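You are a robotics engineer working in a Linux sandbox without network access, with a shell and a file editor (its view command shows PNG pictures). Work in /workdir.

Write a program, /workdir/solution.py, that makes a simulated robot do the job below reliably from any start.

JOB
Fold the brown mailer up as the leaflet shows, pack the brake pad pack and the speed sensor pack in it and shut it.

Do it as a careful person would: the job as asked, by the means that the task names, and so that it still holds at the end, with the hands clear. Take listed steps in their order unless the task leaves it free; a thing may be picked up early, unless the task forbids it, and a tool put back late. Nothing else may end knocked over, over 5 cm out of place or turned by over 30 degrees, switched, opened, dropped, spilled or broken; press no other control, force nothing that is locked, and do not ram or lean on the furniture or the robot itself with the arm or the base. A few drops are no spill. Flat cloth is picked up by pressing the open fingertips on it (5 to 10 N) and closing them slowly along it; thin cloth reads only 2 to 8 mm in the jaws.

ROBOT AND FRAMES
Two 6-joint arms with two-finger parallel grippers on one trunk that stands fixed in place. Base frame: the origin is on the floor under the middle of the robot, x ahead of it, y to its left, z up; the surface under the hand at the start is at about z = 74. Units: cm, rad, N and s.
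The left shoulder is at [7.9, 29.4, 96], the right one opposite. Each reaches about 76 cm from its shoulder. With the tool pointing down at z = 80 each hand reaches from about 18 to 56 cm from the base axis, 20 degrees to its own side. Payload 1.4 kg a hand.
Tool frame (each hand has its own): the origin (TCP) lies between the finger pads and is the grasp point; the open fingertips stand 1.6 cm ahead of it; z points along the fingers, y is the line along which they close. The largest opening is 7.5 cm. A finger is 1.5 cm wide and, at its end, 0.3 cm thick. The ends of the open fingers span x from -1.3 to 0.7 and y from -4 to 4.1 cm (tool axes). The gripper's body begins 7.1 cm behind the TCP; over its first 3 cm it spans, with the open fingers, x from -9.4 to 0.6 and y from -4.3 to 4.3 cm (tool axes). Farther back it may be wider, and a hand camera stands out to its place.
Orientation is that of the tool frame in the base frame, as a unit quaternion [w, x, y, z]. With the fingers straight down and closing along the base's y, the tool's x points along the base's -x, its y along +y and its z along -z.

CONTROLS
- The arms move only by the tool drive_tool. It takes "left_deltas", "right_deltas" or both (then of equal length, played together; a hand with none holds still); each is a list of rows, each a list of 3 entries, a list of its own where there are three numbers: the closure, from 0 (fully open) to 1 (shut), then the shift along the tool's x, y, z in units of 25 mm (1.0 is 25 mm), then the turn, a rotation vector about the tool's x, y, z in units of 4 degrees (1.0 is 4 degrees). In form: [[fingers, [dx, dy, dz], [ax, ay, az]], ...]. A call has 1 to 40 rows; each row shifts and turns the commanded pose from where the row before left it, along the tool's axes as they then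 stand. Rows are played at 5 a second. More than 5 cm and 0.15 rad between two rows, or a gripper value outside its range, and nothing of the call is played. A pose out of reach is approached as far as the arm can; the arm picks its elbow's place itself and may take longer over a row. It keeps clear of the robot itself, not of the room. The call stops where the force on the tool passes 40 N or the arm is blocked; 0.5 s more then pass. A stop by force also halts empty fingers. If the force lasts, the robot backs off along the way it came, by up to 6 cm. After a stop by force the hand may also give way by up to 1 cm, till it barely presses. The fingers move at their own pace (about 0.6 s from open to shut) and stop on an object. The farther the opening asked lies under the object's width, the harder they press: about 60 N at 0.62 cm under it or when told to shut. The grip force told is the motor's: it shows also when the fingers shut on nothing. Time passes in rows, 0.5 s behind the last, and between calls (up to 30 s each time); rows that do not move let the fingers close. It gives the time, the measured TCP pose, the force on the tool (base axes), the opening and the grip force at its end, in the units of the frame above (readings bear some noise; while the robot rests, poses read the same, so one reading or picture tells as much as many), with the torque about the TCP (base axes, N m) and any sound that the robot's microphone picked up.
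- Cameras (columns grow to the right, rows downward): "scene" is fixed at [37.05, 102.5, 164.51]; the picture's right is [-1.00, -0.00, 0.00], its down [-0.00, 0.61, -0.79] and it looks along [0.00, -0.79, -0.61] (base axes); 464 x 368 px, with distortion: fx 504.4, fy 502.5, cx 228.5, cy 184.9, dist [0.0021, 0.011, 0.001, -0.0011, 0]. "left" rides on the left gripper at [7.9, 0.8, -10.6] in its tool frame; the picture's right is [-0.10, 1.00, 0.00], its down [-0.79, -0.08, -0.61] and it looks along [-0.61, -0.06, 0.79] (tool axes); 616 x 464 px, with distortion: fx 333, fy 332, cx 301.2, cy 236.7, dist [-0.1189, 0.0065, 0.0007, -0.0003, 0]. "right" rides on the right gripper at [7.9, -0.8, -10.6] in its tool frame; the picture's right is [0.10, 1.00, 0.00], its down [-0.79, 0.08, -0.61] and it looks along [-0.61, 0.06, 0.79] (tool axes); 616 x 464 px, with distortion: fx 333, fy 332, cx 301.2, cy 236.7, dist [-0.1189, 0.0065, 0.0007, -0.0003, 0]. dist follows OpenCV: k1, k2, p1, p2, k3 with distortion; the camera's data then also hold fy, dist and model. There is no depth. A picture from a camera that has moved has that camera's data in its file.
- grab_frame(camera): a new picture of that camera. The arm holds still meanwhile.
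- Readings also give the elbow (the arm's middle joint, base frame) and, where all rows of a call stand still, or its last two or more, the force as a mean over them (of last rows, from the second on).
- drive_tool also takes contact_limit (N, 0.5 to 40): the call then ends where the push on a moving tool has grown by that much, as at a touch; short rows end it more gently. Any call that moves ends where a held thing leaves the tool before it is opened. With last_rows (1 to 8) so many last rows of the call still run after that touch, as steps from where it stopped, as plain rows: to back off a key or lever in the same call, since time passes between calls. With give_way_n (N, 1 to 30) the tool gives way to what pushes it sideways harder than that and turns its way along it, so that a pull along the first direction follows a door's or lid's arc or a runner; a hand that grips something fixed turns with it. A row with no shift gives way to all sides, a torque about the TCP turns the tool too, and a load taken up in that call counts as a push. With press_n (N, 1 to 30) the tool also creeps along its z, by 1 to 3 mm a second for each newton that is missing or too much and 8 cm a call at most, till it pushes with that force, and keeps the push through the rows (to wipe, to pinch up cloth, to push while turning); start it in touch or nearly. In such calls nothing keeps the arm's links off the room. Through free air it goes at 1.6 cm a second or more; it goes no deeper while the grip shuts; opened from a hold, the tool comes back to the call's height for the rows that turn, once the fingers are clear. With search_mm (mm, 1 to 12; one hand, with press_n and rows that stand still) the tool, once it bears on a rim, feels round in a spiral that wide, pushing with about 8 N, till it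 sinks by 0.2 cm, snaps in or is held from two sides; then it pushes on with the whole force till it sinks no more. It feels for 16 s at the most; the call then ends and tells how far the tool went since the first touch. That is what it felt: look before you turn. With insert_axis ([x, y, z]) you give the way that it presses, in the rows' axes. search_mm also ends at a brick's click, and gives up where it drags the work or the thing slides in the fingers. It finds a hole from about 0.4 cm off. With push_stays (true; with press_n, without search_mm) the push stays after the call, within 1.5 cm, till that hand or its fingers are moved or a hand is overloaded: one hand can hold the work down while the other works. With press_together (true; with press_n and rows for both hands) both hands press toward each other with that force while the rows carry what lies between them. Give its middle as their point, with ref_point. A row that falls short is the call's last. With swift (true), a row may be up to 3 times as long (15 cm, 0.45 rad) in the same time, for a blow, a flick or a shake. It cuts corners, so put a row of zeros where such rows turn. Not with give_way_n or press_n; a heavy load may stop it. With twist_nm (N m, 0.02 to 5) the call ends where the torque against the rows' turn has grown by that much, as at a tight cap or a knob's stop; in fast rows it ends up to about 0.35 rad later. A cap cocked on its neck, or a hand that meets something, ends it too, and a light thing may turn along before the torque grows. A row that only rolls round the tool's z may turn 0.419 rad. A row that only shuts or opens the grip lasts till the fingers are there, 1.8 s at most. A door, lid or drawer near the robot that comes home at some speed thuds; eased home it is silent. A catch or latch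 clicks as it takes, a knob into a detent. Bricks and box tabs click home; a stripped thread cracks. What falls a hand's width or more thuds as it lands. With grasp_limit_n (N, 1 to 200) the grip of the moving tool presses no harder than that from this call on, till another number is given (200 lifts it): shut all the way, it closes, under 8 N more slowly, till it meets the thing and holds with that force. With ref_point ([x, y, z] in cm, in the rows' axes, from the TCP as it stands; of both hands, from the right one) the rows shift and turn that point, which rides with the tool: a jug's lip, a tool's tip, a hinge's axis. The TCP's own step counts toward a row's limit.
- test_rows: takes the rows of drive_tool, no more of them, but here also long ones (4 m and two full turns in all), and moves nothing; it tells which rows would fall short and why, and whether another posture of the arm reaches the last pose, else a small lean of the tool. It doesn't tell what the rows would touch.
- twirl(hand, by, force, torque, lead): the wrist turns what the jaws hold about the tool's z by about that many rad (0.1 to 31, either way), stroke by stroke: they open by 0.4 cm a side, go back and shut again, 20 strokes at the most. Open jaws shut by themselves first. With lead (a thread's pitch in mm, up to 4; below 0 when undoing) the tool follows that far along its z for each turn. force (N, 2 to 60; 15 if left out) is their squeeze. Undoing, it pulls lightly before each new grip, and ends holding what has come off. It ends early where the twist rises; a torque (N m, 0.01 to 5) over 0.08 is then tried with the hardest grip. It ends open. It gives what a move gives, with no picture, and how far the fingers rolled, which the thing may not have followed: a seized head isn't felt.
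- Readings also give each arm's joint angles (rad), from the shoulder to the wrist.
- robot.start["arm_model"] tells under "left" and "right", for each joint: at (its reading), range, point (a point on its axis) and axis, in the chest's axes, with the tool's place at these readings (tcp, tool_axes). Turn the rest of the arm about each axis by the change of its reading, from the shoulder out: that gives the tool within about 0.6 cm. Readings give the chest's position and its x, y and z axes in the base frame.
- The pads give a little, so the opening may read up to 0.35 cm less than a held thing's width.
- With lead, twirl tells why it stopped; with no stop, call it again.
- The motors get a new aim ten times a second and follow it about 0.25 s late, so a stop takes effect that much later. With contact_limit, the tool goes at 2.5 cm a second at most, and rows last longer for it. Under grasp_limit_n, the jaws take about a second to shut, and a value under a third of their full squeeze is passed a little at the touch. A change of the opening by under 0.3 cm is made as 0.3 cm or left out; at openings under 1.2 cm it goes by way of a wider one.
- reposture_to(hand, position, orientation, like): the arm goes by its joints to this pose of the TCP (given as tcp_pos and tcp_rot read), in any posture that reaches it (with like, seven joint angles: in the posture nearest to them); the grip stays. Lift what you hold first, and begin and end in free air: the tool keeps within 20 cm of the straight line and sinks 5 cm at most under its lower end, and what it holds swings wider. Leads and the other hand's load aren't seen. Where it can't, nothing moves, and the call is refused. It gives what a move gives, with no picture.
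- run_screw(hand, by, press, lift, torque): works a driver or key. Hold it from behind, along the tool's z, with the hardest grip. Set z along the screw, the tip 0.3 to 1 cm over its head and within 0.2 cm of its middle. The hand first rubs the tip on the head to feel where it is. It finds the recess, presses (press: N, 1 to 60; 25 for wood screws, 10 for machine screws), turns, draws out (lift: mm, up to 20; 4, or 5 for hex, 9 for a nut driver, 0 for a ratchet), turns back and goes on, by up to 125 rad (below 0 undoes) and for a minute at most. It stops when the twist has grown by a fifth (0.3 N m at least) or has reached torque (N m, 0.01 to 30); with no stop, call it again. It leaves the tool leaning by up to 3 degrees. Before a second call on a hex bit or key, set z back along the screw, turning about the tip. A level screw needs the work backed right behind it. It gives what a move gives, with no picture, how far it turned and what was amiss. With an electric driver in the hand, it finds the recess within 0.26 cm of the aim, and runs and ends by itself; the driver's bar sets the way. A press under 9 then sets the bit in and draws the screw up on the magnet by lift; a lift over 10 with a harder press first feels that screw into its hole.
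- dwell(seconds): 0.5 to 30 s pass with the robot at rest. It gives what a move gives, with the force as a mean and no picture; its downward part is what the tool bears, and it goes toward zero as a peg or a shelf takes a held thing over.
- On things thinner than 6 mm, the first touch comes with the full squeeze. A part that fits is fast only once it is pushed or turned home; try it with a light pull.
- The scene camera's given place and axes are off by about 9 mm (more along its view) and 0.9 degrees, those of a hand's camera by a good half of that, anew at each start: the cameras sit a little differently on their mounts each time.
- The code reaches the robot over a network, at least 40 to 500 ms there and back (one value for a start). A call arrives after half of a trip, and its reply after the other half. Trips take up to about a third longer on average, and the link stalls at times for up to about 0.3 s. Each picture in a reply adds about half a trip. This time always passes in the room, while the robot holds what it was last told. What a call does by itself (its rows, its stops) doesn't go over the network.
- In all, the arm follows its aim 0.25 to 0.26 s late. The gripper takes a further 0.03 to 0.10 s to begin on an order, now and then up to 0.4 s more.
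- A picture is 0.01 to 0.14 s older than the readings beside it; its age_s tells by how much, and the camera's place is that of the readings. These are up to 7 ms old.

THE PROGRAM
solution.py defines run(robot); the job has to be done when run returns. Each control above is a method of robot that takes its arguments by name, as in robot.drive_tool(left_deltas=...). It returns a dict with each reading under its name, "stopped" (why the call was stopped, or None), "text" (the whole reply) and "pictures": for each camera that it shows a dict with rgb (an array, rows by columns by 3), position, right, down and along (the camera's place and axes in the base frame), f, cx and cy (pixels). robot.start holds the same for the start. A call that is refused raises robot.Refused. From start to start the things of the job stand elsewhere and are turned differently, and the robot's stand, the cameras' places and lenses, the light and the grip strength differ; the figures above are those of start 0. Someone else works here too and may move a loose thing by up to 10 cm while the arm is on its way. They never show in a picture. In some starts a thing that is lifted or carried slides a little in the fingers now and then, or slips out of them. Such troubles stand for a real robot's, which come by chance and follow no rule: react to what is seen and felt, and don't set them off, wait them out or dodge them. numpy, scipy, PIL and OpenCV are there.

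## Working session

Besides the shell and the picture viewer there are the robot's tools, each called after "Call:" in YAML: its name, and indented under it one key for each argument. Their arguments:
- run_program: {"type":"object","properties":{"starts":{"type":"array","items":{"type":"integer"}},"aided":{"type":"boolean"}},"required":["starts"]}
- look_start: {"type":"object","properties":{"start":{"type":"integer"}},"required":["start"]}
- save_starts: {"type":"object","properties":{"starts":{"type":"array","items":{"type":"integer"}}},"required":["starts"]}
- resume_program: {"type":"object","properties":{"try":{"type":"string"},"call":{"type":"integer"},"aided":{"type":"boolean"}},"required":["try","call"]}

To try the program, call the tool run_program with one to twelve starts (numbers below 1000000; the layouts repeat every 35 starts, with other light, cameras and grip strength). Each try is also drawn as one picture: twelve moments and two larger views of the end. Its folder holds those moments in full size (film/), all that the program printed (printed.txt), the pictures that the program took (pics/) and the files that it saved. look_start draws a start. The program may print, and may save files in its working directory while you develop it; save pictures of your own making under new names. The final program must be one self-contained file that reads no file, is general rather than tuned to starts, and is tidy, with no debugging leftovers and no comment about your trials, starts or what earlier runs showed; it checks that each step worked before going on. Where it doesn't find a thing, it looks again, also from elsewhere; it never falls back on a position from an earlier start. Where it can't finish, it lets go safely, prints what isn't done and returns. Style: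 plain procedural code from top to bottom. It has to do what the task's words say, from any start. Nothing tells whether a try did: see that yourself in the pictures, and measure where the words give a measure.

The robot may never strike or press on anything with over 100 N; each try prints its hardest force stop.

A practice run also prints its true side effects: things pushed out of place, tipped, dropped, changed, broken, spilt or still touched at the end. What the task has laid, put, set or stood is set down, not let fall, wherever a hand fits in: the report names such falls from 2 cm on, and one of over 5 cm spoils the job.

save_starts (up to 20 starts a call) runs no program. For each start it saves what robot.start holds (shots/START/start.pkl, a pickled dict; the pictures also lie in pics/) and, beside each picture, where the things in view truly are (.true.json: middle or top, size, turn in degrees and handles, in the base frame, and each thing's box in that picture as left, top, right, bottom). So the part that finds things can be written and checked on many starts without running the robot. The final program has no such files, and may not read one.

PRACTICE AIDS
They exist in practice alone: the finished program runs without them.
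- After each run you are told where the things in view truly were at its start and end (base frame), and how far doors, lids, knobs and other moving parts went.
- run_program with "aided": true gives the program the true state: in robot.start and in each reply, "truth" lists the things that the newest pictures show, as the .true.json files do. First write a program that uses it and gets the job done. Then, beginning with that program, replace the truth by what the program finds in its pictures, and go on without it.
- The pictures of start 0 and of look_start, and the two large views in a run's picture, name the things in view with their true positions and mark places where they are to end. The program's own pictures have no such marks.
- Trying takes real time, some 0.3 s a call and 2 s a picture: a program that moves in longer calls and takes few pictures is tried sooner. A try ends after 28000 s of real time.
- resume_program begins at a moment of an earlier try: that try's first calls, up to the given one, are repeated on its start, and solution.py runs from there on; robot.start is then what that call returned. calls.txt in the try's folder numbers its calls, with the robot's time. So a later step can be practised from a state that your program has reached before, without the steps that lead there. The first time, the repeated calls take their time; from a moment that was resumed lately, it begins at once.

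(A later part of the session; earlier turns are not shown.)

Call:
run_program:
  starts: [43,78,59,66,76,118,131,173,188,60,62,63]
  aided: true

```text
start 43: the program ran to its end; ended at 1486 s after 751 calls; force stops 1, the hardest at 40 N; side effects: none; picture: runs/163_start43/film.png
truly, at the start (base frame, cm): brown mailer middle [48.6, 2.2, 74.1], turned -58.0 degrees; brake pad pack middle [48.8, 26.4, 74.8], turned 90.0 degrees; brown mailer inside top [49.0, 2.4, 74.3], turned -58.0 degrees; speed sensor pack middle [52.7, -37.0, 74.8], turned -38.0 degrees; folded riding shorts middle [53.8, 74.0, 76.4], turned -89.0 degrees; folded riding shorts middle [53.1, 74.3, 74.8], turned -91.0 degrees; brown mailer left inner wall middle [38.8, 18.1, 74.1], turned to 0.0 degrees (shut 90.0, open 0.0); brown mailer left wall top middle [40.5, 15.4, 74.1], turned to 0.0 degrees (shut 90.0, open 0.0)
truly, at the end (base frame, cm): brown mailer left wall top middle [41.1, 8.8, 80.0], turned to 80.3 degrees (shut 90.0, open 0.0); brown mailer right wall top middle [43.1, -9.1, 80.0], turned to 81.5 degrees (shut 90.0, open 0.0); brown mailer left outer wall middle [41.1, 9.2, 77.1], turned to 89.6 degrees (shut 90.0, open 0.0); brown mailer left lid wing middle [41.3, 8.0, 77.6], turned to 90.5 degrees (shut 90.0, open 0.0); brown mailer left inner wall middle [41.2, 8.5, 77.2], turned to 98.9 degrees (shut 90.0, open 0.0); brown mailer right outer wall middle [43.2, -9.4, 77.1], turned to 89.6 degrees (shut 90.0, open 0.0); brown mailer right lid wing middle [43.1, -8.2, 77.6], turned to 91.7 degrees (shut 90.0, open 0.0); brown mailer lid middle [42.2, -0.1, 79.8], turned to 91.0 degrees (shut 90.0, open 0.0); brown mailer tuck flap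 middle [36.8, -0.7, 77.0], turned to 88.6 degrees (shut 90.0, open 0.0); brown mailer front wall middle [36.5, -0.8, 77.0], turned to 89.5 degrees (shut 90.0, open 0.0); brown mailer back wall middle [47.7, 0.5, 77.1], turned to 91.0 degrees (shut 90.0, open 0.0)
truly, parts that move: brown mailer left inner wall turns from 90 (shut) to 0 (open) degrees: 0 at the start, 0 to 110.6 on the way, 98.9 at the end; brown mailer left wall top turns from 90 (shut) to 0 (open) degrees: 0 at the start, 0 to 99.4 on the way, 80.3 at the end; brown mailer left back ear turns from 90 (shut) to 0 (open) degrees: 0 at the start, -0.2 to 154.5 on the way, 89.5 at the end; brown mailer left outer wall turns from 90 (shut) to 0 (open) degrees: -0 at the start, -0.7 to 90.5 on the way, 89.6 at the end; brown mailer left lid wing turns from 90 (shut) to 0 (open) degrees: 0 at the start, -0.1 to 160.3 on the way, 90.5 at the end; brown mailer left front ear turns from 90 (shut) to 0 (open) degrees: -0 at the start, -21.8 to 170.8 on the way, 89.5 at the end; brown mailer back wall turns from 90 (shut) to 0 (open) degrees: -0 at the start, -0 to 135.2 on the way, 91 at the end; brown mailer lid turns from 90 (shut) to 0 (open) degrees: -0 at the start, -2.8 to 91.5 on the way, 91 at the end
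fold the back ear: the hands need more room for this
fold a wing: the hands need more room for this

start 78: the program ran to its end; ended at 790 s after 347 calls; force stops 0; side effects: palm was pushed out of place; picture: runs/163_start78/film.png
truly, at the start (base frame, cm): brown mailer middle [48.6, 2.2, 74.1], turned -58.0 degrees; brake pad pack middle [48.8, 26.4, 74.8], turned 90.0 degrees; brown mailer inside top [49.0, 2.4, 74.3], turned -58.0 degrees; speed sensor pack middle [52.7, -37.0, 74.8], turned -38.0 degrees; brown mailer left inner wall middle [38.8, 18.1, 74.1], turned to 0.0 degrees (shut 90.0, open 0.0); brown mailer left wall top middle [40.5, 15.4, 74.1], turned to 0.0 degrees (shut 90.0, open 0.0)
truly, at the end (base frame, cm): brown mailer middle [45.6, 5.9, 74.1], turned -91.0 degrees; brake pad pack middle [41.8, 39.1, 74.8], turned 14.0 degrees; brown mailer inside top [46.0, 5.9, 74.3], turned -91.0 degrees; speed sensor pack middle [52.7, -37.0, 74.8], turned -38.0 degrees; brown mailer left front ear middle [39.6, 17.5, 76.9], turned to -5.9 degrees (shut 90.0, open 0.0); brown mailer right front ear middle [39.3, -5.5, 76.9], turned to -5.9 degrees (shut 90.0, open 0.0); brown mailer left lid wing middle [56.5, 16.1, 84.3], turned to 0.4 degrees (shut 90.0, open 0.0); brown mailer left inner wall middle [45.8, 24.6, 74.2], turned to -0.0 degrees (shut 90.0, open 0.0); brown mailer left wall top middle [45.8, 21.4, 74.2], turned to 0.3 degrees (shut 90.0, open 0.0); brown mailer left outer wall middle [45.7, 18.2, 74.2], turned to 0.2 degrees (shut 90.0, open 0.0); brown mailer front wall middle [39.7, 6.0, 77.0], turned to 84.6 degrees (shut 90.0, open 0.0); brown mailer left back ear middle [52.6, 17.3, 76.6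], turned to 0.3 degrees (shut 90.0, open 0.0); brown mailer right outer wall middle [45.5, -6.3, 74.2], turned to 0.4 degrees (shut 90.0, open 0.0); brown mailer right wall top middle [45.4, -9.6, 74.2], turned to 0.8 degrees (shut 90.0, open 0.0); brown mailer tuck flap middle [59.9, 5.8, 91.4], turned to 0.0 degrees (shut 90.0, open 0.0); brown mailer right lid wing middle [56.2, -4.5, 84.3], turned to 0.5 degrees (shut 90.0, open 0.0)
truly, parts that move: brown mailer left inner wall turns from 90 (shut) to 0 (open) degrees: 0 at the start, 0 to 0 on the way, -0 at the end; brown mailer left wall top turns from 90 (shut) to 0 (open) degrees: 0 at the start, 0 to 0.4 on the way, 0.3 at the end; brown mailer left outer wall turns from 90 (shut) to 0 (open) degrees: -0 at the start, -0 to 3.4 on the way, 0.2 at the end; brown mailer left back ear turns from 90 (shut) to 0 (open) degrees: 0 at the start, -3.5 to 0.4 on the way, 0.3 at the end; brown mailer left front ear turns from 90 (shut) to 0 (open) degrees: -0 at the start, -18.1 to 0.1 on the way, -5.9 at the end; brown mailer left lid wing turns from 90 (shut) to 0 (open) degrees: 0 at the start, 0 to 0.4 on the way, 0.4 at the end; brown mailer back wall turns from 90 (shut) to 0 (open) degrees: -0 at the start, -0 to 136.4 on the way, 63.3 at the end; brown mailer front wall turns from 90 (shut) to 0 (open) degrees: 0 at the start, -10.9 to 144.9 on the way, 84.6 at the end
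turn the blank: the right arm was stopped on its way
stand the front wall up: the right arm was stopped on its way
fold the back ear: the hands need more room for this
fold the back ear: the right arm was stopped on its way
fold the back ear: the right arm was stopped on its way
fold the back ear: the right arm was stopped on its way
fold the back ear: the right arm was stopped on its way
GAVE UP could not fold the back ear

start 59: the program ran to its end; ended at 1405 s after 691 calls; force stops 0; side effects: none; picture: runs/163_start59/film.png
truly, at the start (base frame, cm): brown mailer middle [50.1, 2.2, 74.1], turned 147.0 degrees; brake pad pack middle [37.8, 26.7, 74.8], turned -13.0 degrees; brown mailer inside top [49.9, 1.9, 74.3], turned 147.0 degrees; speed sensor pack middle [39.7, -30.1, 74.8], turned -134.0 degrees; brown mailer right inner wall middle [34.5, 12.4, 74.1], turned to 0.0 degrees (shut 90.0, open 0.0); brown mailer right wall top middle [37.1, 10.7, 74.1], turned to 0.0 degrees (shut 90.0, open 0.0); brown mailer right outer wall middle [39.9, 8.9, 74.1], turned to -0.0 degrees (shut 90.0, open 0.0); brown mailer right front ear middle [45.1, 15.6, 74.1], turned to -0.0 degrees (shut 90.0, open 0.0); brown mailer right back ear middle [35.9, 1.5, 74.1], turned to 0.0 degrees (shut 90.0, open 0.0); brown mailer front wall middle [54.8, 9.4, 74.1], turned to 0.0 degrees (shut 90.0, open 0.0); brown mailer right lid wing middle [32.1, -6.4, 74.1], turned to 0.0 degrees (shut 90.0, open 0.0); brown mailer back wall middle [45.4, -4.9, 74.1], turned to -0.0 degrees (shut 90.0, open 0.0); brown mailer lid middle [40.8, -12.0, 74.1], turned to -0.0 degrees (shut 90.0, open 0.0); brown mailer left front ear middle [64.3, 3.0,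 74.1], turned to -0.0 degrees (shut 90.0, open 0.0); brown mailer left outer wall middle [60.4, -4.5, 74.1], turned to -0.0 degrees (shut 90.0, open 0.0); brown mailer tuck flap middle [36.4, -18.7, 74.1], turned to -0.0 degrees (shut 90.0, open 0.0)
truly, at the end (base frame, cm): brown mailer left wall top middle [39.7, 9.0, 80.0], turned to 80.9 degrees (shut 90.0, open 0.0); brown mailer right wall top middle [39.5, -9.0, 80.0], turned to 81.7 degrees (shut 90.0, open 0.0); brown mailer left outer wall middle [39.7, 9.4, 77.1], turned to 89.6 degrees (shut 90.0, open 0.0); brown mailer left inner wall middle [39.6, 8.7, 77.2], turned to 98.3 degrees (shut 90.0, open 0.0); brown mailer left lid wing middle [39.7, 8.1, 77.7], turned to 93.4 degrees (shut 90.0, open 0.0); brown mailer right outer wall middle [39.5, -9.3, 77.1], turned to 89.6 degrees (shut 90.0, open 0.0); brown mailer right inner wall middle [39.5, -8.6, 77.2], turned to 97.5 degrees (shut 90.0, open 0.0); brown mailer right lid wing middle [39.6, -8.1, 77.7], turned to 93.1 degrees (shut 90.0, open 0.0); brown mailer lid middle [39.6, 0.0, 79.8], turned to 90.7 degrees (shut 90.0, open 0.0); brown mailer tuck flap middle [34.2, 0.0, 77.1], turned to 88.9 degrees (shut 90.0, open 0.0); brown mailer front wall middle [33.9, 0.0, 77.0], turned to 89.4 degrees (shut 90.0, open 0.0); brown mailer back wall middle [45.2, 0.0, 77.1], turned to 91.0 degrees (shut 90.0, open 0.0)
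truly, parts that move: brown mailer right inner wall turns from 90 (shut) to 0 (open) degrees: 0 at the start, 0 to 110 on the way, 97.5 at the end; brown mailer right wall top turns from 90 (shut) to 0 (open) degrees: 0 at the start, 0 to 99 on the way, 81.7 at the end; brown mailer right outer wall turns from 90 (shut) to 0 (open) degrees: -0 at the start, -0.4 to 90.5 on the way, 89.6 at the end; brown mailer right front ear turns from 90 (shut) to 0 (open) degrees: -0 at the start, -21.9 to 172 on the way, 89.5 at the end; brown mailer right back ear turns from 90 (shut) to 0 (open) degrees: 0 at the start, -0.3 to 151.6 on the way, 89.5 at the end; brown mailer front wall turns from 90 (shut) to 0 (open) degrees: 0 at the start, -8.4 to 146.1 on the way, 89.4 at the end; brown mailer right lid wing turns from 90 (shut) to 0 (open) degrees: 0 at the start, 0 to 163.7 on the way, 93.1 at the end; brown mailer back wall turns from 90 (shut) to 0 (open) degrees: -0 at the start, -0 to 134.7 on the way, 91 at the end

start 66: the program ran to its end; ended at 1522 s after 685 calls; force stops 0; side effects: none; picture: runs/163_start66/film.png
truly, at the start (base frame, cm): brown mailer middle [47.5, 3.9, 74.1], turned -138.0 degrees; brake pad pack middle [37.1, 24.5, 74.8], turned 94.0 degrees; brown mailer inside top [47.8, 3.6, 74.3], turned -138.0 degrees; speed sensor pack middle [46.4, -30.8, 74.8], turned -178.0 degrees; brown mailer front wall middle [41.8, 10.2, 74.1], turned to 0.0 degrees (shut 90.0, open 0.0); brown mailer left front ear middle [50.4, 17.8, 74.1], turned to -0.0 degrees (shut 90.0, open 0.0); brown mailer right front ear middle [33.3, 2.5, 74.1], turned to -0.0 degrees (shut 90.0, open 0.0); brown mailer left outer wall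 middle [56.6, 12.1, 74.1], turned to -0.0 degrees (shut 90.0, open 0.0); brown mailer right outer wall middle [38.4, -4.3, 74.1], turned to -0.0 degrees (shut 90.0, open 0.0); brown mailer left wall top middle [59.0, 14.3, 74.1], turned to 0.0 degrees (shut 90.0, open 0.0); brown mailer right wall top middle [36.0, -6.4, 74.1], turned to 0.0 degrees (shut 90.0, open 0.0); brown mailer left inner wall middle [61.4, 16.4, 74.1], turned to 0.0 degrees (shut 90.0, open 0.0); brown mailer right inner wall middle [33.6, -8.6, 74.1], turned to 0.0 degrees (shut 90.0, open 0.0); brown mailer back wall middle [53.2, -2.5, 74.1], turned to -0.0 degrees (shut 90.0, open 0.0); brown mailer left back ear middle [61.7, 5.3, 74.1], turned to 0.0 degrees (shut 90.0, open 0.0); brown mailer right back ear middle [44.6, -10.0, 74.1], turned to 0.0 degrees (shut 90.0, open 0.0)
truly, at the end (base frame, cm): brown mailer left wall top middle [40.1, 9.5, 80.0], turned to 81.1 degrees (shut 90.0, open 0.0); brown mailer right wall top middle [40.6, -8.5, 80.0], turned to 81.1 degrees (shut 90.0, open 0.0); brown mailer left outer wall middle [40.0, 9.8, 77.1], turned to 89.6 degrees (shut 90.0, open 0.0); brown mailer left lid wing middle [40.1, 8.6, 77.7], turned to 93.2 degrees (shut 90.0, open 0.0); brown mailer left inner wall middle [40.1, 9.1, 77.2], turned to 98.1 degrees (shut 90.0, open 0.0); brown mailer right outer wall middle [40.6, -8.9, 77.1], turned to 89.6 degrees (shut 90.0, open 0.0); brown mailer right lid wing middle [40.6, -7.6, 77.7], turned to 92.4 degrees (shut 90.0, open 0.0); brown mailer right inner wall middle [40.6, -8.2, 77.2], turned to 98.1 degrees (shut 90.0, open 0.0); brown mailer lid middle [40.4, 0.5, 79.8], turned to 90.3 degrees (shut 90.0, open 0.0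); brown mailer tuck flap middle [35.0, 0.3, 77.1], turned to 89.3 degrees (shut 90.0, open 0.0); brown mailer front wall middle [34.7, 0.3, 77.0], turned to 89.4 degrees (shut 90.0, open 0.0); brown mailer back wall middle [45.9, 0.7, 77.1], turned to 91.0 degrees (shut 90.0, open 0.0)
truly, parts that move: brown mailer front wall turns from 90 (shut) to 0 (open) degrees: 0 at the start, -8.1 to 147.2 on the way, 89.4 at the end; brown mailer left front ear turns from 90 (shut) to 0 (open) degrees: -0 at the start, -25.5 to 169.6 on the way, 89.5 at the end; brown mailer right front ear turns from 90 (shut) to 0 (open) degrees: -0 at the start, -25.5 to 172 on the way, 89.5 at the end; brown mailer left outer wall turns from 90 (shut) to 0 (open) degrees: -0 at the start, -1.4 to 90.5 on the way, 89.6 at the end; brown mailer right outer wall turns from 90 (shut) to 0 (open) degrees: -0 at the start, -0.9 to 90.5 on the way, 89.6 at the end; brown mailer left wall top turns from 90 (shut) to 0 (open) degrees: 0 at the start, 0 to 99.5 on the way, 81.1 at the end; brown mailer right wall top turns from 90 (shut) to 0 (open) degrees: 0 at the start, 0 to 99.1 on the way, 81.1 at the end; brown mailer left inner wall turns from 90 (shut) to 0 (open) degrees: 0 at the start, 0 to 98.6 on the way, 98.1 at the end

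start 76: the program ran to its end; ended at 1511 s after 715 calls; force stops 0; side effects: none; picture: runs/163_start76/film.png
truly, at the start (base frame, cm): brown mailer middle [43.7, -11.3, 74.1], turned -117.0 degrees; brake pad pack middle [55.4, 14.2, 74.8], turned -55.0 degrees; brown mailer inside top [44.1, -11.5, 74.3], turned -117.0 degrees; speed sensor pack middle [52.9, -39.2, 74.8], turned 157.0 degrees; folded riding shorts middle [48.8, 69.0, 76.4], turned -89.0 degrees; folded riding shorts middle [48.1, 69.3, 74.8], turned -91.0 degrees; brown mailer right inner wall middle [35.2, -27.9, 74.1], turned to 0.0 degrees (shut 90.0, open 0.0); brown mailer right wall top middle [36.7, -25.1, 74.1], turned to 0.0 degrees (shut 90.0, open 0.0); brown mailer right outer wall middle [38.1, -22.2, 74.1], turned to -0.0 degrees (shut 90.0, open 0.0); brown mailer right back ear middle [46.0, -25.4, 74.1], turned to 0.0 degrees (shut 90.0, open 0.0)
truly, at the end (base frame, cm): brown mailer left wall top middle [39.4, 9.3, 80.0], turned to 81.5 degrees (shut 90.0, open 0.0); brown mailer left outer wall middle [39.3, 9.6, 77.1], turned to 89.6 degrees (shut 90.0, open 0.0); brown mailer left inner wall middle [39.4, 8.9, 77.2], turned to 97.7 degrees (shut 90.0, open 0.0); brown mailer left lid wing middle [39.4, 8.4, 77.6], turned to 92.0 degrees (shut 90.0, open 0.0); brown mailer right wall top middle [39.8, -8.8, 80.0], turned to 81.7 degrees (shut 90.0, open 0.0); brown mailer right outer wall middle [39.8, -9.1, 77.1], turned to 89.6 degrees (shut 90.0, open 0.0); brown mailer right inner wall middle [39.8, -8.4, 77.2], turned to 97.5 degrees (shut 90.0, open 0.0); brown mailer right lid wing middle [39.9, -7.9, 77.6], turned to 91.8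 degrees (shut 90.0, open 0.0); brown mailer lid middle [39.6, 0.2, 79.7], turned to 91.4 degrees (shut 90.0, open 0.0); brown mailer front wall middle [33.9, 0.1, 77.0], turned to 89.4 degrees (shut 90.0, open 0.0); brown mailer tuck flap middle [34.2, 0.1, 76.9], turned to 88.2 degrees (shut 90.0, open 0.0); brown mailer back wall middle [45.2, 0.4, 77.1], turned to 91.0 degrees (shut 90.0, open 0.0)
truly, parts that move: brown mailer right inner wall turns from 90 (shut) to 0 (open) degrees: 0 at the start, 0 to 110.5 on the way, 97.5 at the end; brown mailer right wall top turns from 90 (shut) to 0 (open) degrees: 0 at the start, -0.9 to 99.2 on the way, 81.7 at the end; brown mailer right outer wall turns from 90 (shut) to 0 (open) degrees: -0 at the start, -1.2 to 90.5 on the way, 89.6 at the end; brown mailer right back ear turns from 90 (shut) to 0 (open) degrees: 0 at the start, -3.2 to 154.1 on the way, 89.5 at the end; brown mailer left inner wall turns from 90 (shut) to 0 (open) degrees: 0 at the start, 0 to 98.7 on the way, 97.7 at the end; brown mailer left front ear turns from 90 (shut) to 0 (open) degrees: -0 at the start, -17 to 168.3 on the way, 89.5 at the end; brown mailer left wall top turns from 90 (shut) to 0 (open) degrees: 0 at the start, 0 to 99.5 on the way, 81.5 at the end; brown mailer left outer wall turns from 90 (shut) to 0 (open) degrees: -0 at the start, -1.3 to 90.5 on the way, 89.6 at the end

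start 118: the program ran to its end; ended at 1656 s after 710 calls; force stops 1, the hardest at 40 N; side effects: none; picture: runs/163_start118/film.png
truly, at the start (base frame, cm): brown mailer middle [27.2, 40.3, 74.1], turned -170.0 degrees; brake pad pack middle [1.4, 56.0, 74.8], turned -91.0 degrees; brown mailer inside top [27.3, 39.9, 74.3], turned -170.0 degrees; speed sensor pack middle [40.5, 9.7, 74.8], turned -143.0 degrees; brown mailer back wall middle [28.7, 31.8, 74.1], turned to -0.0 degrees (shut 90.0, open 0.0); brown mailer left back ear middle [40.0, 34.0, 74.1], turned to 0.0 degrees (shut 90.0, open 0.0); brown mailer left outer wall middle [39.3, 42.4, 74.1], turned to -0.0 degrees (shut 90.0, open 0.0); brown mailer left wall top middle [42.5, 43.0, 74.1], turned to 0.0 degrees (shut 90.0, open 0.0); brown mailer lid middle [30.2, 23.6, 74.1], turned to -0.0 degrees (shut 90.0, open 0.0); brown mailer tuck flap middle [31.6, 15.7, 74.1], turned to -0.0 degrees (shut 90.0, open 0.0); brown mailer front wall middle [25.8, 48.7, 74.1], turned to 0.0 degrees (shut 90.0, open 0.0); brown mailer left lid wing middle [40.4, 25.3, 74.1], turned to 0.0 degrees (shut 90.0, open 0.0); brown mailer left front ear middle [37.1, 50.5, 74.1], turned to -0.0 degrees (shut 90.0, open 0.0); brown mailer left inner wall middle [45.6, 43.5, 74.1], turned to 0.0 degrees (shut 90.0, open 0.0); brown mailer right back ear middle [17.4, 30.0, 74.1], turned to 0.0 degrees (shut 90.0, open 0.0); brown mailer right outer wall middle [15.2, 38.1, 74.1], turned to -0.0 degrees (shut 90.0, open 0.0)
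truly, at the end (base frame, cm): brown mailer middle [49.9, 22.1, 74.1], turned -126.0 degrees; brake pad pack middle [1.4, 56.0, 74.8], turned -91.0 degrees; brown mailer inside top [50.2, 21.8, 74.3], turned -126.0 degrees; speed sensor pack middle [21.1, 63.2, 74.8], turned -116.0 degrees; brown mailer front wall middle [44.8, 25.7, 77.0], turned to 77.6 degrees (shut 90.0, open 0.0); brown mailer left front ear middle [52.0, 31.4, 77.4], turned to 95.1 degrees (shut 90.0, open 0.0); brown mailer right front ear middle [41.7, 17.3, 77.4], turned to 97.0 degrees (shut 90.0, open 0.0); brown mailer left inner wall middle [59.1, 34.8, 80.9], turned to 3.5 degrees (shut 90.0, open 0.0); brown mailer left wall top middle [58.0, 33.2, 78.4], turned to 6.5 degrees (shut 90.0, open 0.0); brown mailer tuck flap middle [59.8, 14.9, 92.3], turned to -0.0 degrees (shut 90.0, open 0.0); brown mailer lid middle [57.6, 16.5, 84.8], turned to -0.1 degrees (shut 90.0, open 0.0); brown mailer right inner wall middle [41.2, 9.9, 81.6], turned to 1.4 degrees (shut 90.0, open 0.0); brown mailer left outer wall middle [56.6, 31.3, 76.2], turned to 43.3 degrees (shut 90.0, open 0.0); brown mailer right wall top middle [42.2, 11.4, 79.0], turned to 1.7 degrees (shut 90.0, open 0.0); brown mailer left lid wing middle [63.7, 24.9, 84.9], turned to 0.0 degrees (shut 90.0, open 0.0); brown mailer left back ear middle [58.7, 27.0, 77.6], turned to 85.5 degrees (shut 90.0, open 0.0)
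truly, parts that move: brown mailer back wall turns from 90 (shut) to 0 (open) degrees: -0 at the start, -0 to 135.9 on the way, 70.2 at the end; brown mailer left back ear turns from 90 (shut) to 0 (open) degrees: 0 at the start, -1.7 to 154.2 on the way, 85.5 at the end; brown mailer left outer wall turns from 90 (shut) to 0 (open) degrees: -0 at the start, -1.1 to 90.6 on the way, 43.3 at the end; brown mailer left wall top turns from 90 (shut) to 0 (open) degrees: 0 at the start, 0 to 7.6 on the way, 6.5 at the end; brown mailer lid turns from 90 (shut) to 0 (open) degrees: -0 at the start, -0.2 to 1.5 on the way, -0.1 at the end; brown mailer tuck flap turns from 90 (shut) to 0 (open) degrees: -0 at the start, -0 to -0 on the way, -0 at the end; brown mailer front wall turns from 90 (shut) to 0 (open) degrees: 0 at the start, -13.7 to 145.5 on the way, 77.6 at the end; brown mailer left lid wing turns from 90 (shut) to 0 (open) degrees: 0 at the start, 0 to 0.1 on the way, 0 at the end
set the speed sensor pack aside: the fingers did not close on the pack
stand the front wall up: the right hand cannot hold the mailer down
fold the back ear: the hands need more room for this
fold the front ear: the hands need more room for this
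fold the front ear: the hands need more room for this
fold the back ear: the hands need more room for this
fold the front ear: the hands need more room for this
raise a side wall: the hands need more room for this
lock a side wall: the hands need more room for this
lock a side wall: the hands need more room for this
lock a side wall: the right hand was held up
lock a side wall: the right hand was held up
lock a side wall: the right arm was stopped on its way
lock a side wall: the right hand was held up
GAVE UP could not lock a side wall

start 131: the program ran to its end; ended at 2090 s after 1119 calls; force stops 1, the hardest at 40 N; side effects: none; picture: runs/163_start131/film.png
truly, at the start (base frame, cm): brown mailer middle [29.2, 34.9, 74.1], turned 25.0 degrees; brown mailer inside top [29.0, 35.3, 74.3], turned 25.0 degrees; speed sensor pack middle [57.5, 17.6, 74.8], turned 101.0 degrees; brown mailer left outer wall middle [18.1, 29.6, 74.1], turned to -0.0 degrees (shut 90.0, open 0.0); brown mailer front wall middle [32.8, 27.2, 74.1], turned to 0.0 degrees (shut 90.0, open 0.0); brown mailer left front ear middle [22.4, 22.4, 74.1], turned to -0.0 degrees (shut 90.0, open 0.0); brown mailer left wall top middle [15.2, 28.2, 74.1], turned to 0.0 degrees (shut 90.0, open 0.0); brown mailer back wall middle [25.5, 42.6, 74.1], turned to -0.0 degrees (shut 90.0, open 0.0); brown mailer left back ear middle [15.2, 37.6, 74.1], turned to 0.0 degrees (shut 90.0, open 0.0); brown mailer left inner wall middle [12.3, 26.9, 74.1], turned to 0.0 degrees (shut 90.0, open 0.0); brown mailer right outer wall middle [40.2, 40.2, 74.1], turned to -0.0 degrees (shut 90.0, open 0.0); brown mailer right front ear middle [43.2, 32.2, 74.1], turned to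 -0.0 degrees (shut 90.0, open 0.0); brown mailer left lid wing middle [12.5, 45.8, 74.1], turned to 0.0 degrees (shut 90.0, open 0.0); brown mailer lid middle [21.9, 50.2, 74.1], turned to -0.0 degrees (shut 90.0, open 0.0); brown mailer right back ear middle [35.9, 47.4, 74.1], turned to 0.0 degrees (shut 90.0, open 0.0); brown mailer right wall top middle [43.2, 41.5, 74.1], turned to 0.0 degrees (shut 90.0, open 0.0)
truly, at the end (base frame, cm): brown mailer front wall middle [44.2, 25.6, 77.0], turned to 89.4 degrees (shut 90.0, open 0.0); brown mailer tuck flap middle [44.4, 25.4, 77.0], turned to 88.5 degrees (shut 90.0, open 0.0); brown mailer lid middle [47.9, 21.2, 79.7], turned to 91.1 degrees (shut 90.0, open 0.0); brown mailer left wall top middle [54.8, 27.1, 80.0], turned to 80.3 degrees (shut 90.0, open 0.0); brown mailer right wall top middle [41.1, 15.4, 80.0], turned to 81.9 degrees (shut 90.0, open 0.0); brown mailer left inner wall middle [54.5, 26.9, 77.2], turned to 98.9 degrees (shut 90.0, open 0.0); brown mailer left outer wall middle [55.0, 27.4, 77.1], turned to 89.6 degrees (shut 90.0, open 0.0); brown mailer right inner wall middle [41.3, 15.6, 77.2], turned to 97.4 degrees (shut 90.0, open 0.0); brown mailer right outer wall middle [40.8, 15.2, 77.1], turned to 89.6 degrees (shut 90.0, open 0.0); brown mailer back wall middle [51.6, 17.0, 77.1], turned to 91.0 degrees (shut 90.0, open 0.0); leaflet middle [57.7, 57.8, 87.3], turned -51.0 degrees
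truly, parts that move: brown mailer left outer wall turns from 90 (shut) to 0 (open) degrees: -0 at the start, -1.6 to 90.5 on the way, 89.6 at the end; brown mailer front wall turns from 90 (shut) to 0 (open) degrees: 0 at the start, -12.2 to 149.1 on the way, 89.4 at the end; brown mailer left front ear turns from 90 (shut) to 0 (open) degrees: -0 at the start, -29.9 to 167.2 on the way, 89.5 at the end; brown mailer left wall top turns from 90 (shut) to 0 (open) degrees: 0 at the start, 0 to 99.6 on the way, 80.3 at the end; brown mailer back wall turns from 90 (shut) to 0 (open) degrees: -0 at the start, -0 to 136.2 on the way, 91 at the end; brown mailer left back ear turns from 90 (shut) to 0 (open) degrees: 0 at the start, -1.2 to 156.9 on the way, 89.5 at the end; brown mailer left inner wall turns from 90 (shut) to 0 (open) degrees: 0 at the start, 0 to 110 on the way, 98.9 at the end; brown mailer right outer wall turns from 90 (shut) to 0 (open) degrees: -0 at the start, -9.5 to 91 on the way, 89.6 at the end
fold the back ear: the hands need more room for this
fold the front ear: the hands need more room for this
fold the back ear: the hands need more room for this
raise a side wall: the hands need more room for this
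lock a side wall: the hands need more room for this
lock a side wall: the right hand was held up
lock a side wall: the hands need more room for this
lock a side wall: the right hand was held up
lock a side wall: the hands need more room for this
lock a side wall: the left hand was held up
crease the tuck: the hands need more room for this
fold a wing: the hands need more room for this

start 173: the program ran to its end; ended at 2011 s after 976 calls; force stops 0; side effects: none; picture: runs/163_start173/film.png
truly, at the start (base frame, cm): brown mailer middle [26.2, 26.5, 74.1], turned -27.0 degrees; brake pad pack middle [23.5, 59.7, 74.8], turned 145.0 degrees; brown mailer inside top [26.4, 26.9, 74.3], turned -27.0 degrees; speed sensor pack middle [51.4, 31.2, 74.8], turned 0.0 degrees; brown mailer back wall middle [30.1, 34.2, 74.1], turned to -0.0 degrees (shut 90.0, open 0.0); brown mailer right front ear middle [32.6, 13.8, 74.1], turned to -0.0 degrees (shut 90.0, open 0.0); brown mailer left outer wall middle [15.2, 32.1, 74.1], turned to -0.0 degrees (shut 90.0, open 0.0); brown mailer front wall middle [22.3, 18.9, 74.1], turned to 0.0 degrees (shut 90.0, open 0.0); brown mailer left back ear middle [19.7, 39.2, 74.1], turned to 0.0 degrees (shut 90.0, open 0.0); brown mailer right outer wall middle [37.1, 21.0, 74.1], turned to -0.0 degrees (shut 90.0, open 0.0); brown mailer right back ear middle [40.2, 28.8, 74.1], turned to 0.0 degrees (shut 90.0, open 0.0); brown mailer lid middle [33.8, 41.7, 74.1], turned to -0.0 degrees (shut 90.0, open 0.0); brown mailer left lid wing middle [24.7, 46.4, 74.1], turned to 0.0 degrees (shut 90.0, open 0.0); brown mailer right wall top middle [40.0, 19.5, 74.1], turned to 0.0 degrees (shut 90.0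, open 0.0); brown mailer left inner wall middle [9.5, 35.0, 74.1], turned to 0.0 degrees (shut 90.0, open 0.0); brown mailer right lid wing middle [43.1, 37.1, 74.1], turned to 0.0 degrees (shut 90.0, open 0.0)
truly, at the end (base frame, cm): brown mailer left wall top middle [47.8, 31.8, 80.0], turned to 83.5 degrees (shut 90.0, open 0.0); brown mailer lid middle [42.3, 24.6, 79.8], turned to 91.0 degrees (shut 90.0, open 0.0); brown mailer front wall middle [37.8, 28.2, 77.0], turned to 89.4 degrees (shut 90.0, open 0.0); brown mailer tuck flap middle [38.0, 28.0, 77.0], turned to 88.6 degrees (shut 90.0, open 0.0); brown mailer left lid wing middle [47.3, 31.0, 77.6], turned to 93.3 degrees (shut 90.0, open 0.0); brown mailer left inner wall middle [47.6, 31.5, 77.2], turned to 95.8 degrees (shut 90.0, open 0.0); brown mailer left outer wall middle [48.0, 32.0, 77.1], turned to 89.6 degrees (shut 90.0, open 0.0); brown mailer right wall top middle [36.7, 17.6, 80.0], turned to 81.3 degrees (shut 90.0, open 0.0); brown mailer back wall middle [46.6, 21.2, 77.1], turned to 90.9 degrees (shut 90.0, open 0.0); brown mailer right inner wall middle [36.9, 17.9, 77.2], turned to 97.9 degrees (shut 90.0, open 0.0); brown mailer right outer wall middle [36.5, 17.3, 77.1], turned to 89.6 degrees (shut 90.0, open 0.0); leaflet middle [51.7, 62.0, 87.3], turned -52.0 degrees
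truly, parts that move: brown mailer back wall turns from 90 (shut) to 0 (open) degrees: -0 at the start, -0 to 135.1 on the way, 90.9 at the end; brown mailer right front ear turns from 90 (shut) to 0 (open) degrees: -0 at the start, -23.9 to 172 on the way, 89.5 at the end; brown mailer left outer wall turns from 90 (shut) to 0 (open) degrees: -0 at the start, -0.9 to 90.6 on the way, 89.6 at the end; brown mailer front wall turns from 90 (shut) to 0 (open) degrees: 0 at the start, -10.2 to 146.8 on the way, 89.4 at the end; brown mailer left back ear turns from 90 (shut) to 0 (open) degrees: 0 at the start, -0.1 to 161.1 on the way, 89.5 at the end; brown mailer right outer wall turns from 90 (shut) to 0 (open) degrees: -0 at the start, -0.8 to 91 on the way, 89.6 at the end; brown mailer right back ear turns from 90 (shut) to 0 (open) degrees: 0 at the start, -0.1 to 172 on the way, 89.5 at the end; brown mailer lid turns from 90 (shut) to 0 (open) degrees: -0 at the start, -3.7 to 91.5 on the way, 91 at the end
fold the back ear: the hands need more room for this
fold the front ear: the hands need more room for this
fold the back ear: the hands need more room for this
raise a side wall: the hands need more room for this
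lock a side wall: the hands need more room for this
lock a side wall: the hands need more room for this
pack the brake pad pack: the pack is not where it was
crease the tuck: the hands need more room for this
fold a wing: the hands need more room for this
fold a wing: the hands need more room for this

start 188: the program ran to its end; ended at 1396 s after 523 calls; force stops 1, the hardest at 40 N; side effects: mailer back is still touched; mailer lid is still touched; mailer flap is still touched; mailer left inner is still touched; picture: runs/163_start188/film.png
truly, at the start (base frame, cm): brown mailer middle [27.2, 40.3, 74.1], turned -170.0 degrees; brake pad pack middle [1.3, 56.0, 74.8], turned -91.0 degrees; brown mailer inside top [27.3, 39.9, 74.3], turned -170.0 degrees; speed sensor pack middle [40.5, 9.7, 74.8], turned -143.0 degrees; brown mailer back wall middle [28.7, 31.8, 74.1], turned to -0.0 degrees (shut 90.0, open 0.0); brown mailer left back ear middle [40.0, 34.0, 74.1], turned to 0.0 degrees (shut 90.0, open 0.0); brown mailer lid middle [30.2, 23.6, 74.1], turned to -0.0 degrees (shut 90.0, open 0.0); brown mailer left outer wall middle [39.3, 42.4, 74.1], turned to -0.0 degrees (shut 90.0, open 0.0); brown mailer right back ear middle [17.4, 30.0, 74.1], turned to 0.0 degrees (shut 90.0, open 0.0); brown mailer left lid wing middle [40.4, 25.3, 74.1], turned to 0.0 degrees (shut 90.0, open 0.0); brown mailer front wall middle [25.8, 48.7, 74.1], turned to 0.0 degrees (shut 90.0, open 0.0); brown mailer left wall top middle [42.5, 43.0, 74.1], turned to 0.0 degrees (shut 90.0, open 0.0); brown mailer right outer wall middle [15.2, 38.1, 74.1], turned to -0.0 degrees (shut 90.0, open 0.0); brown mailer tuck flap middle [31.6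, 15.7, 74.1], turned to -0.0 degrees (shut 90.0, open 0.0); brown mailer right lid wing middle [20.0, 21.7, 74.1], turned to 0.0 degrees (shut 90.0, open 0.0); brown mailer left front ear middle [37.1, 50.6, 74.1], turned to -0.0 degrees (shut 90.0, open 0.0)
truly, at the end (base frame, cm): brown mailer middle [10.2, -12.3, 91.1], turned -23.0 degrees; brake pad pack middle [1.3, 56.0, 74.8], turned -91.0 degrees; speed sensor pack middle [21.0, 63.0, 74.8], turned -115.0 degrees; brown mailer right front ear middle [19.1, -14.2, 95.3], turned to 89.2 degrees (shut 90.0, open 0.0); brown mailer front wall middle [10.4, -11.6, 97.6], turned to 85.4 degrees (shut 90.0, open 0.0); brown mailer right inner wall middle [23.3, -10.3, 93.5], turned to 75.3 degrees (shut 90.0, open 0.0); brown mailer right wall top middle [24.0, -13.1, 92.7], turned to 4.3 degrees (shut 90.0, open 0.0); brown mailer right outer wall middle [21.3, -14.5, 91.8], turned to 51.6 degrees (shut 90.0, open 0.0); brown mailer right back ear middle [20.3, -11.4, 88.2], turned to 88.3 degrees (shut 90.0, open 0.0); brown mailer left front ear middle [2.7, -7.4, 95.3], turned to 95.1 degrees (shut 90.0, open 0.0); brown mailer back wall middle [12.0, -7.8, 85.7], turned to 70.6 degrees (shut 90.0, open 0.0); brown mailer right lid wing middle [24.8, -4.0, 85.8], turned to 0.8 degrees (shut 90.0, open 0.0); brown mailer lid middle [15.2, -0.1, 85.8], turned to 0.1 degrees (shut 90.0, open 0.0); brown mailer left outer wall middle [0.6, -6.0, 91.8], turned to 50.2 degrees (shut 90.0, open 0.0); brown mailer left back ear middle [3.6, -4.5, 88.2], turned to 88.5 degrees (shut 90.0, open 0.0); brown mailer left wall top middle [-0.4, -3.0, 92.7], turned to 6.1 degrees (shut 90.0, open 0.0)
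truly, parts that move: brown mailer back wall turns from 90 (shut) to 0 (open) degrees: -0 at the start, -0 to 136.3 on the way, 70.6 at the end; brown mailer left back ear turns from 90 (shut) to 0 (open) degrees: 0 at the start, 0 to 160.5 on the way, 88.5 at the end; brown mailer lid turns from 90 (shut) to 0 (open) degrees: -0 at the start, -0.2 to 1.6 on the way, 0.1 at the end; brown mailer left outer wall turns from 90 (shut) to 0 (open) degrees: -0 at the start, -1.4 to 89.3 on the way, 50.2 at the end; brown mailer right back ear turns from 90 (shut) to 0 (open) degrees: 0 at the start, 0 to 172 on the way, 88.3 at the end; brown mailer left lid wing turns from 90 (shut) to 0 (open) degrees: 0 at the start, 0 to 0.8 on the way, 0.7 at the end; brown mailer front wall turns from 90 (shut) to 0 (open) degrees: 0 at the start, -14 to 145.6 on the way, 85.4 at the end; brown mailer left wall top turns from 90 (shut) to 0 (open) degrees: 0 at the start, 0 to 7.6 on the way, 6.1 at the end
raise the front and back walls: the left hand was held up
fold the back ear: the hands need more room for this
fold the front ear: the hands need more room for this
fold the back ear: the hands need more room for this
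raise a side wall: the hands need more room for this
lock a side wall: the right hand was held up
GAVE UP the mailer is not to be seen

start 60: the program ran to its end; ended at 1518 s after 711 calls; force stops 0; side effects: none; picture: runs/163_start60/film.png
truly, at the start (base frame, cm): brown mailer middle [33.7, 7.6, 74.1], turned -118.0 degrees; brake pad pack middle [45.3, 33.5, 74.8], turned -168.0 degrees; brown mailer inside top [34.0, 7.4, 74.3], turned -118.0 degrees; speed sensor pack middle [40.0, -24.5, 74.8], turned -39.0 degrees; brown mailer right back ear middle [35.7, -6.5, 74.1], turned to 0.0 degrees (shut 90.0, open 0.0); brown mailer right wall top middle [26.4, -6.0, 74.1], turned to 0.0 degrees (shut 90.0, open 0.0); brown mailer right inner wall middle [24.9, -8.9, 74.1], turned to 0.0 degrees (shut 90.0, open 0.0); brown mailer right outer wall middle [27.9, -3.2, 74.1], turned to -0.0 degrees (shut 90.0, open 0.0); brown mailer right lid wing middle [43.9, -9.5, 74.1], turned to 0.0 degrees (shut 90.0, open 0.0); brown mailer right front ear middle [20.9, 1.4, 74.1], turned to -0.0 degrees (shut 90.0, open 0.0); brown mailer back wall middle [41.3, 3.6, 74.1], turned to -0.0 degrees (shut 90.0, open 0.0); brown mailer left front ear middle [31.6, 21.7, 74.1], turned to -0.0 degrees (shut 90.0, open 0.0); brown mailer lid middle [48.7, -0.3, 74.1], turned to -0.0 degrees (shut 90.0, open 0.0); brown mailer left wall top middle [41.0, 21.3, 74.1], turned to 0.0 degrees (shut 90.0, open 0.0); brown mailer left outer wall middle [39.4, 18.4, 74.1], turned to -0.0 degrees (shut 90.0, open 0.0); brown mailer left inner wall middle [42.5, 24.1, 74.1], turned to 0.0 degrees (shut 90.0, open 0.0)
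truly, at the end (base frame, cm): brown mailer right wall top middle [40.7, -8.9, 80.0], turned to 82.2 degrees (shut 90.0, open 0.0); brown mailer left wall top middle [40.7, 9.1, 80.0], turned to 81.4 degrees (shut 90.0, open 0.0); brown mailer right outer wall middle [40.7, -9.3, 77.1], turned to 89.6 degrees (shut 90.0, open 0.0); brown mailer left outer wall middle [40.7, 9.4, 77.1], turned to 89.6 degrees (shut 90.0, open 0.0); brown mailer right lid wing middle [40.7, -8.1, 77.7], turned to 91.0 degrees (shut 90.0, open 0.0); brown mailer right inner wall middle [40.7, -8.5, 77.2], turned to 97.0 degrees (shut 90.0, open 0.0); brown mailer left lid wing middle [40.7, 8.2, 77.7], turned to 92.4 degrees (shut 90.0, open 0.0); brown mailer left inner wall middle [40.7, 8.7, 77.2], turned to 97.8 degrees (shut 90.0, open 0.0); brown mailer lid middle [40.8, 0.1, 79.8], turned to 90.2 degrees (shut 90.0, open 0.0); brown mailer tuck flap middle [35.3, 0.1, 77.2], turned to 89.4 degrees (shut 90.0, open 0.0); brown mailer front wall middle [35.0, 0.1, 77.0], turned to 89.4 degrees (shut 90.0, open 0.0); brown mailer back wall middle [46.3, 0.1, 77.1], turned to 91.0 degrees (shut 90.0, open 0.0); leaflet middle [75.5, 7.3, 87.3], turned -79.0 degrees
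truly, parts that move: brown mailer right back ear turns from 90 (shut) to 0 (open) degrees: 0 at the start, -0.2 to 155.3 on the way, 89.5 at the end; brown mailer right wall top turns from 90 (shut) to 0 (open) degrees: 0 at the start, 0 to 99.1 on the way, 82.2 at the end; brown mailer right inner wall turns from 90 (shut) to 0 (open) degrees: 0 at the start, 0 to 108.7 on the way, 97 at the end; brown mailer right outer wall turns from 90 (shut) to 0 (open) degrees: -0 at the start, -0.7 to 90.5 on the way, 89.6 at the end; brown mailer right lid wing turns from 90 (shut) to 0 (open) degrees: 0 at the start, 0 to 160.3 on the way, 91 at the end; brown mailer right front ear turns from 90 (shut) to 0 (open) degrees: -0 at the start, -18.2 to 172 on the way, 89.5 at the end; brown mailer back wall turns from 90 (shut) to 0 (open) degrees: -0 at the start, -0 to 135.7 on the way, 91 at the end; brown mailer left front ear turns from 90 (shut) to 0 (open) degrees: -0 at the start, -18.2 to 172 on the way, 89.5 at the end

start 62: the program ran to its end; ended at 1675 s after 829 calls; force stops 0; side effects: none; picture: runs/163_start62/film.png
truly, at the start (base frame, cm): brown mailer middle [45.6, -26.8, 74.1], turned 140.0 degrees; brake pad pack middle [52.7, -5.6, 74.8], turned -168.0 degrees; brown mailer inside top [45.4, -27.2, 74.3], turned 140.0 degrees; speed sensor pack middle [14.5, -46.7, 74.8], turned -48.0 degrees; brown mailer tuck flap middle [29.5, -45.9, 74.1], turned to -0.0 degrees (shut 90.0, open 0.0); leaflet middle [51.6, -60.0, 87.3], turned -149.0 degrees; brown mailer lid middle [34.7, -39.8, 74.1], turned to -0.0 degrees (shut 90.0, open 0.0); brown mailer left lid wing middle [42.5, -46.5, 74.1], turned to 0.0 degrees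 (shut 90.0, open 0.0); brown mailer right lid wing middle [26.7, -33.1, 74.1], turned to 0.0 degrees (shut 90.0, open 0.0); brown mailer back wall middle [40.1, -33.4, 74.1], turned to -0.0 degrees (shut 90.0, open 0.0)
truly, at the end (base frame, cm): brown mailer right wall top middle [41.4, -14.8, 80.0], turned to 82.6 degrees (shut 90.0, open 0.0); brown mailer right outer wall middle [41.4, -15.1, 77.1], turned to 89.6 degrees (shut 90.0, open 0.0); brown mailer right lid wing middle [41.5, -13.9, 77.6], turned to 92.6 degrees (shut 90.0, open 0.0); brown mailer right inner wall middle [41.5, -14.4, 77.2], turned to 96.6 degrees (shut 90.0, open 0.0); brown mailer left wall top middle [43.0, 3.2, 80.0], turned to 82.0 degrees (shut 90.0, open 0.0); brown mailer lid middle [42.2, -5.8, 79.7], turned to 91.2 degrees (shut 90.0, open 0.0); brown mailer left outer wall middle [43.0, 3.5, 77.1], turned to 89.6 degrees (shut 90.0, open 0.0); brown mailer left lid wing middle [42.9, 2.4, 77.6], turned to 89.0 degrees (shut 90.0, open 0.0); brown mailer left inner wall middle [42.9, 2.8, 77.2], turned to 97.2 degrees (shut 90.0, open 0.0); brown mailer front wall middle [36.5, -5.3, 77.0], turned to 89.5 degrees (shut 90.0, open 0.0); brown mailer tuck flap middle [36.8, -5.4, 77.0], turned to 88.4 degrees (shut 90.0, open 0.0); brown mailer back wall middle [47.8, -6.3, 77.1], turned to 91.0 degrees (shut 90.0, open 0.0); leaflet middle [51.6, -60.0, 87.3], turned -149.0 degrees
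truly, parts that move: brown mailer tuck flap turns from 90 (shut) to 0 (open) degrees: -0 at the start, -0 to 139.4 on the way, 88.4 at the end; brown mailer lid turns from 90 (shut) to 0 (open) degrees: -0 at the start, -3.4 to 91.5 on the way, 91.2 at the end; brown mailer left lid wing turns from 90 (shut) to 0 (open) degrees: 0 at the start, 0 to 158.3 on the way, 89 at the end; brown mailer right lid wing turns from 90 (shut) to 0 (open) degrees: 0 at the start, 0 to 163.4 on the way, 92.6 at the end; brown mailer back wall turns from 90 (shut) to 0 (open) degrees: -0 at the start, -0 to 135.4 on the way, 91 at the end; brown mailer left back ear turns from 90 (shut) to 0 (open) degrees: 0 at the start, -0.1 to 151.6 on the way, 89.5 at the end; brown mailer right back ear turns from 90 (shut) to 0 (open) degrees: 0 at the start, -0.1 to 155.5 on the way, 89.5 at the end; brown mailer left outer wall turns from 90 (shut) to 0 (open) degrees: -0 at the start, -1 to 90.5 on the way, 89.6 at the end
fold the back ear: the hands need more room for this
pack the speed sensor pack: the right hand was held up
fold a wing: the hands need more room for this

start 63: the program ran to its end; ended at 1383 s after 730 calls; force stops 1, the hardest at 40 N; side effects: none; picture: runs/163_start63/film.png
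truly, at the start (base frame, cm): brown mailer middle [47.7, 6.5, 74.1], turned 33.0 degrees; brake pad pack middle [58.0, 29.0, 74.8], turned 179.0 degrees; brown mailer inside top [47.5, 6.8, 74.3], turned 33.0 degrees; speed sensor pack middle [44.7, -31.2, 74.8], turned 38.0 degrees; brown mailer left inner wall middle [32.0, -3.6, 74.1], turned to 0.0 degrees (shut 90.0, open 0.0); brown mailer left wall top middle [34.7, -1.9, 74.1], turned to 0.0 degrees (shut 90.0, open 0.0); brown mailer left front ear middle [42.6, -6.8, 74.1], turned to -0.0 degrees (shut 90.0, open 0.0); brown mailer left outer wall middle [37.4, -0.1, 74.1], turned to -0.0 degrees (shut 90.0, open 0.0); brown mailer left back ear middle [33.5, 7.4, 74.1], turned to 0.0 degrees (shut 90.0, open 0.0); brown mailer front wall middle [52.3, -0.6, 74.1], turned to 0.0 degrees (shut 90.0, open 0.0); brown mailer tuck flap middle [34.2, 27.5, 74.1], turned to -0.0 degrees (shut 90.0, open 0.0); brown mailer left lid wing middle [29.8, 15.2, 74.1], turned to 0.0 degrees (shut 90.0, open 0.0); brown mailer back wall middle [43.1, 13.7, 74.1], turned to -0.0 degrees (shut 90.0, open 0.0); folded riding shorts middle [48.8, 79.0, 76.4], turned -89.0 degrees; folded riding shorts middle [48.1, 79.3, 74.8], turned -91.0 degrees; brown mailer right lid wing middle [47.1, 26.4, 74.1], turned to 0.0 degrees (shut 90.0, open 0.0)
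truly, at the end (base frame, cm): brown mailer right wall top middle [37.9, -8.9, 80.0], turned to 82.6 degrees (shut 90.0, open 0.0); brown mailer left wall top middle [37.6, 9.2, 80.0], turned to 83.4 degrees (shut 90.0, open 0.0); brown mailer right outer wall middle [37.9, -9.2, 77.1], turned to 89.6 degrees (shut 90.0, open 0.0); brown mailer left outer wall middle [37.6, 9.5, 77.1], turned to 89.6 degrees (shut 90.0, open 0.0); brown mailer right lid wing middle [37.9, -8.0, 77.7], turned to 91.8 degrees (shut 90.0, open 0.0); brown mailer right inner wall middle [37.9, -8.5, 77.2], turned to 96.6 degrees (shut 90.0, open 0.0); brown mailer left lid wing middle [37.6, 8.3, 77.7], turned to 92.4 degrees (shut 90.0, open 0.0); brown mailer left inner wall middle [37.6, 8.8, 77.2], turned to 95.8 degrees (shut 90.0, open 0.0); brown mailer lid middle [37.8, 0.2, 79.8], turned to 90.7 degrees (shut 90.0, open 0.0); brown mailer back wall middle [43.4, 0.3, 77.1], turned to 91.0 degrees (shut 90.0, open 0.0); brown mailer front wall middle [32.1, 0.1, 77.0], turned to 89.4 degrees (shut 90.0, open 0.0)
truly, parts that move: brown mailer left inner wall turns from 90 (shut) to 0 (open) degrees: 0 at the start, 0 to 107.3 on the way, 95.8 at the end; brown mailer left wall top turns from 90 (shut) to 0 (open) degrees: 0 at the start, 0 to 99.4 on the way, 83.4 at the end; brown mailer left front ear turns from 90 (shut) to 0 (open) degrees: -0 at the start, -25.3 to 172 on the way, 89.5 at the end; brown mailer left outer wall turns from 90 (shut) to 0 (open) degrees: -0 at the start, -0 to 90.5 on the way, 89.6 at the end; brown mailer left back ear turns from 90 (shut) to 0 (open) degrees: 0 at the start, -2.7 to 158.3 on the way, 89.5 at the end; brown mailer front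 wall turns from 90 (shut) to 0 (open) degrees: 0 at the start, 0 to 147.2 on the way, 89.4 at the end; brown mailer tuck flap turns from 90 (shut) to 0 (open) degrees: -0 at the start, -0 to 146.4 on the way, 88.8 at the end; brown mailer left lid wing turns from 90 (shut) to 0 (open) degrees: 0 at the start, 0 to 164.1 on the way, 92.4 at the end
raise the front and back walls: the left arm was stopped on its way
raise the front and back walls: the left arm was stopped on its way
fold the back ear: the hands need more room for this
lock a side wall: the right hand was held up
```

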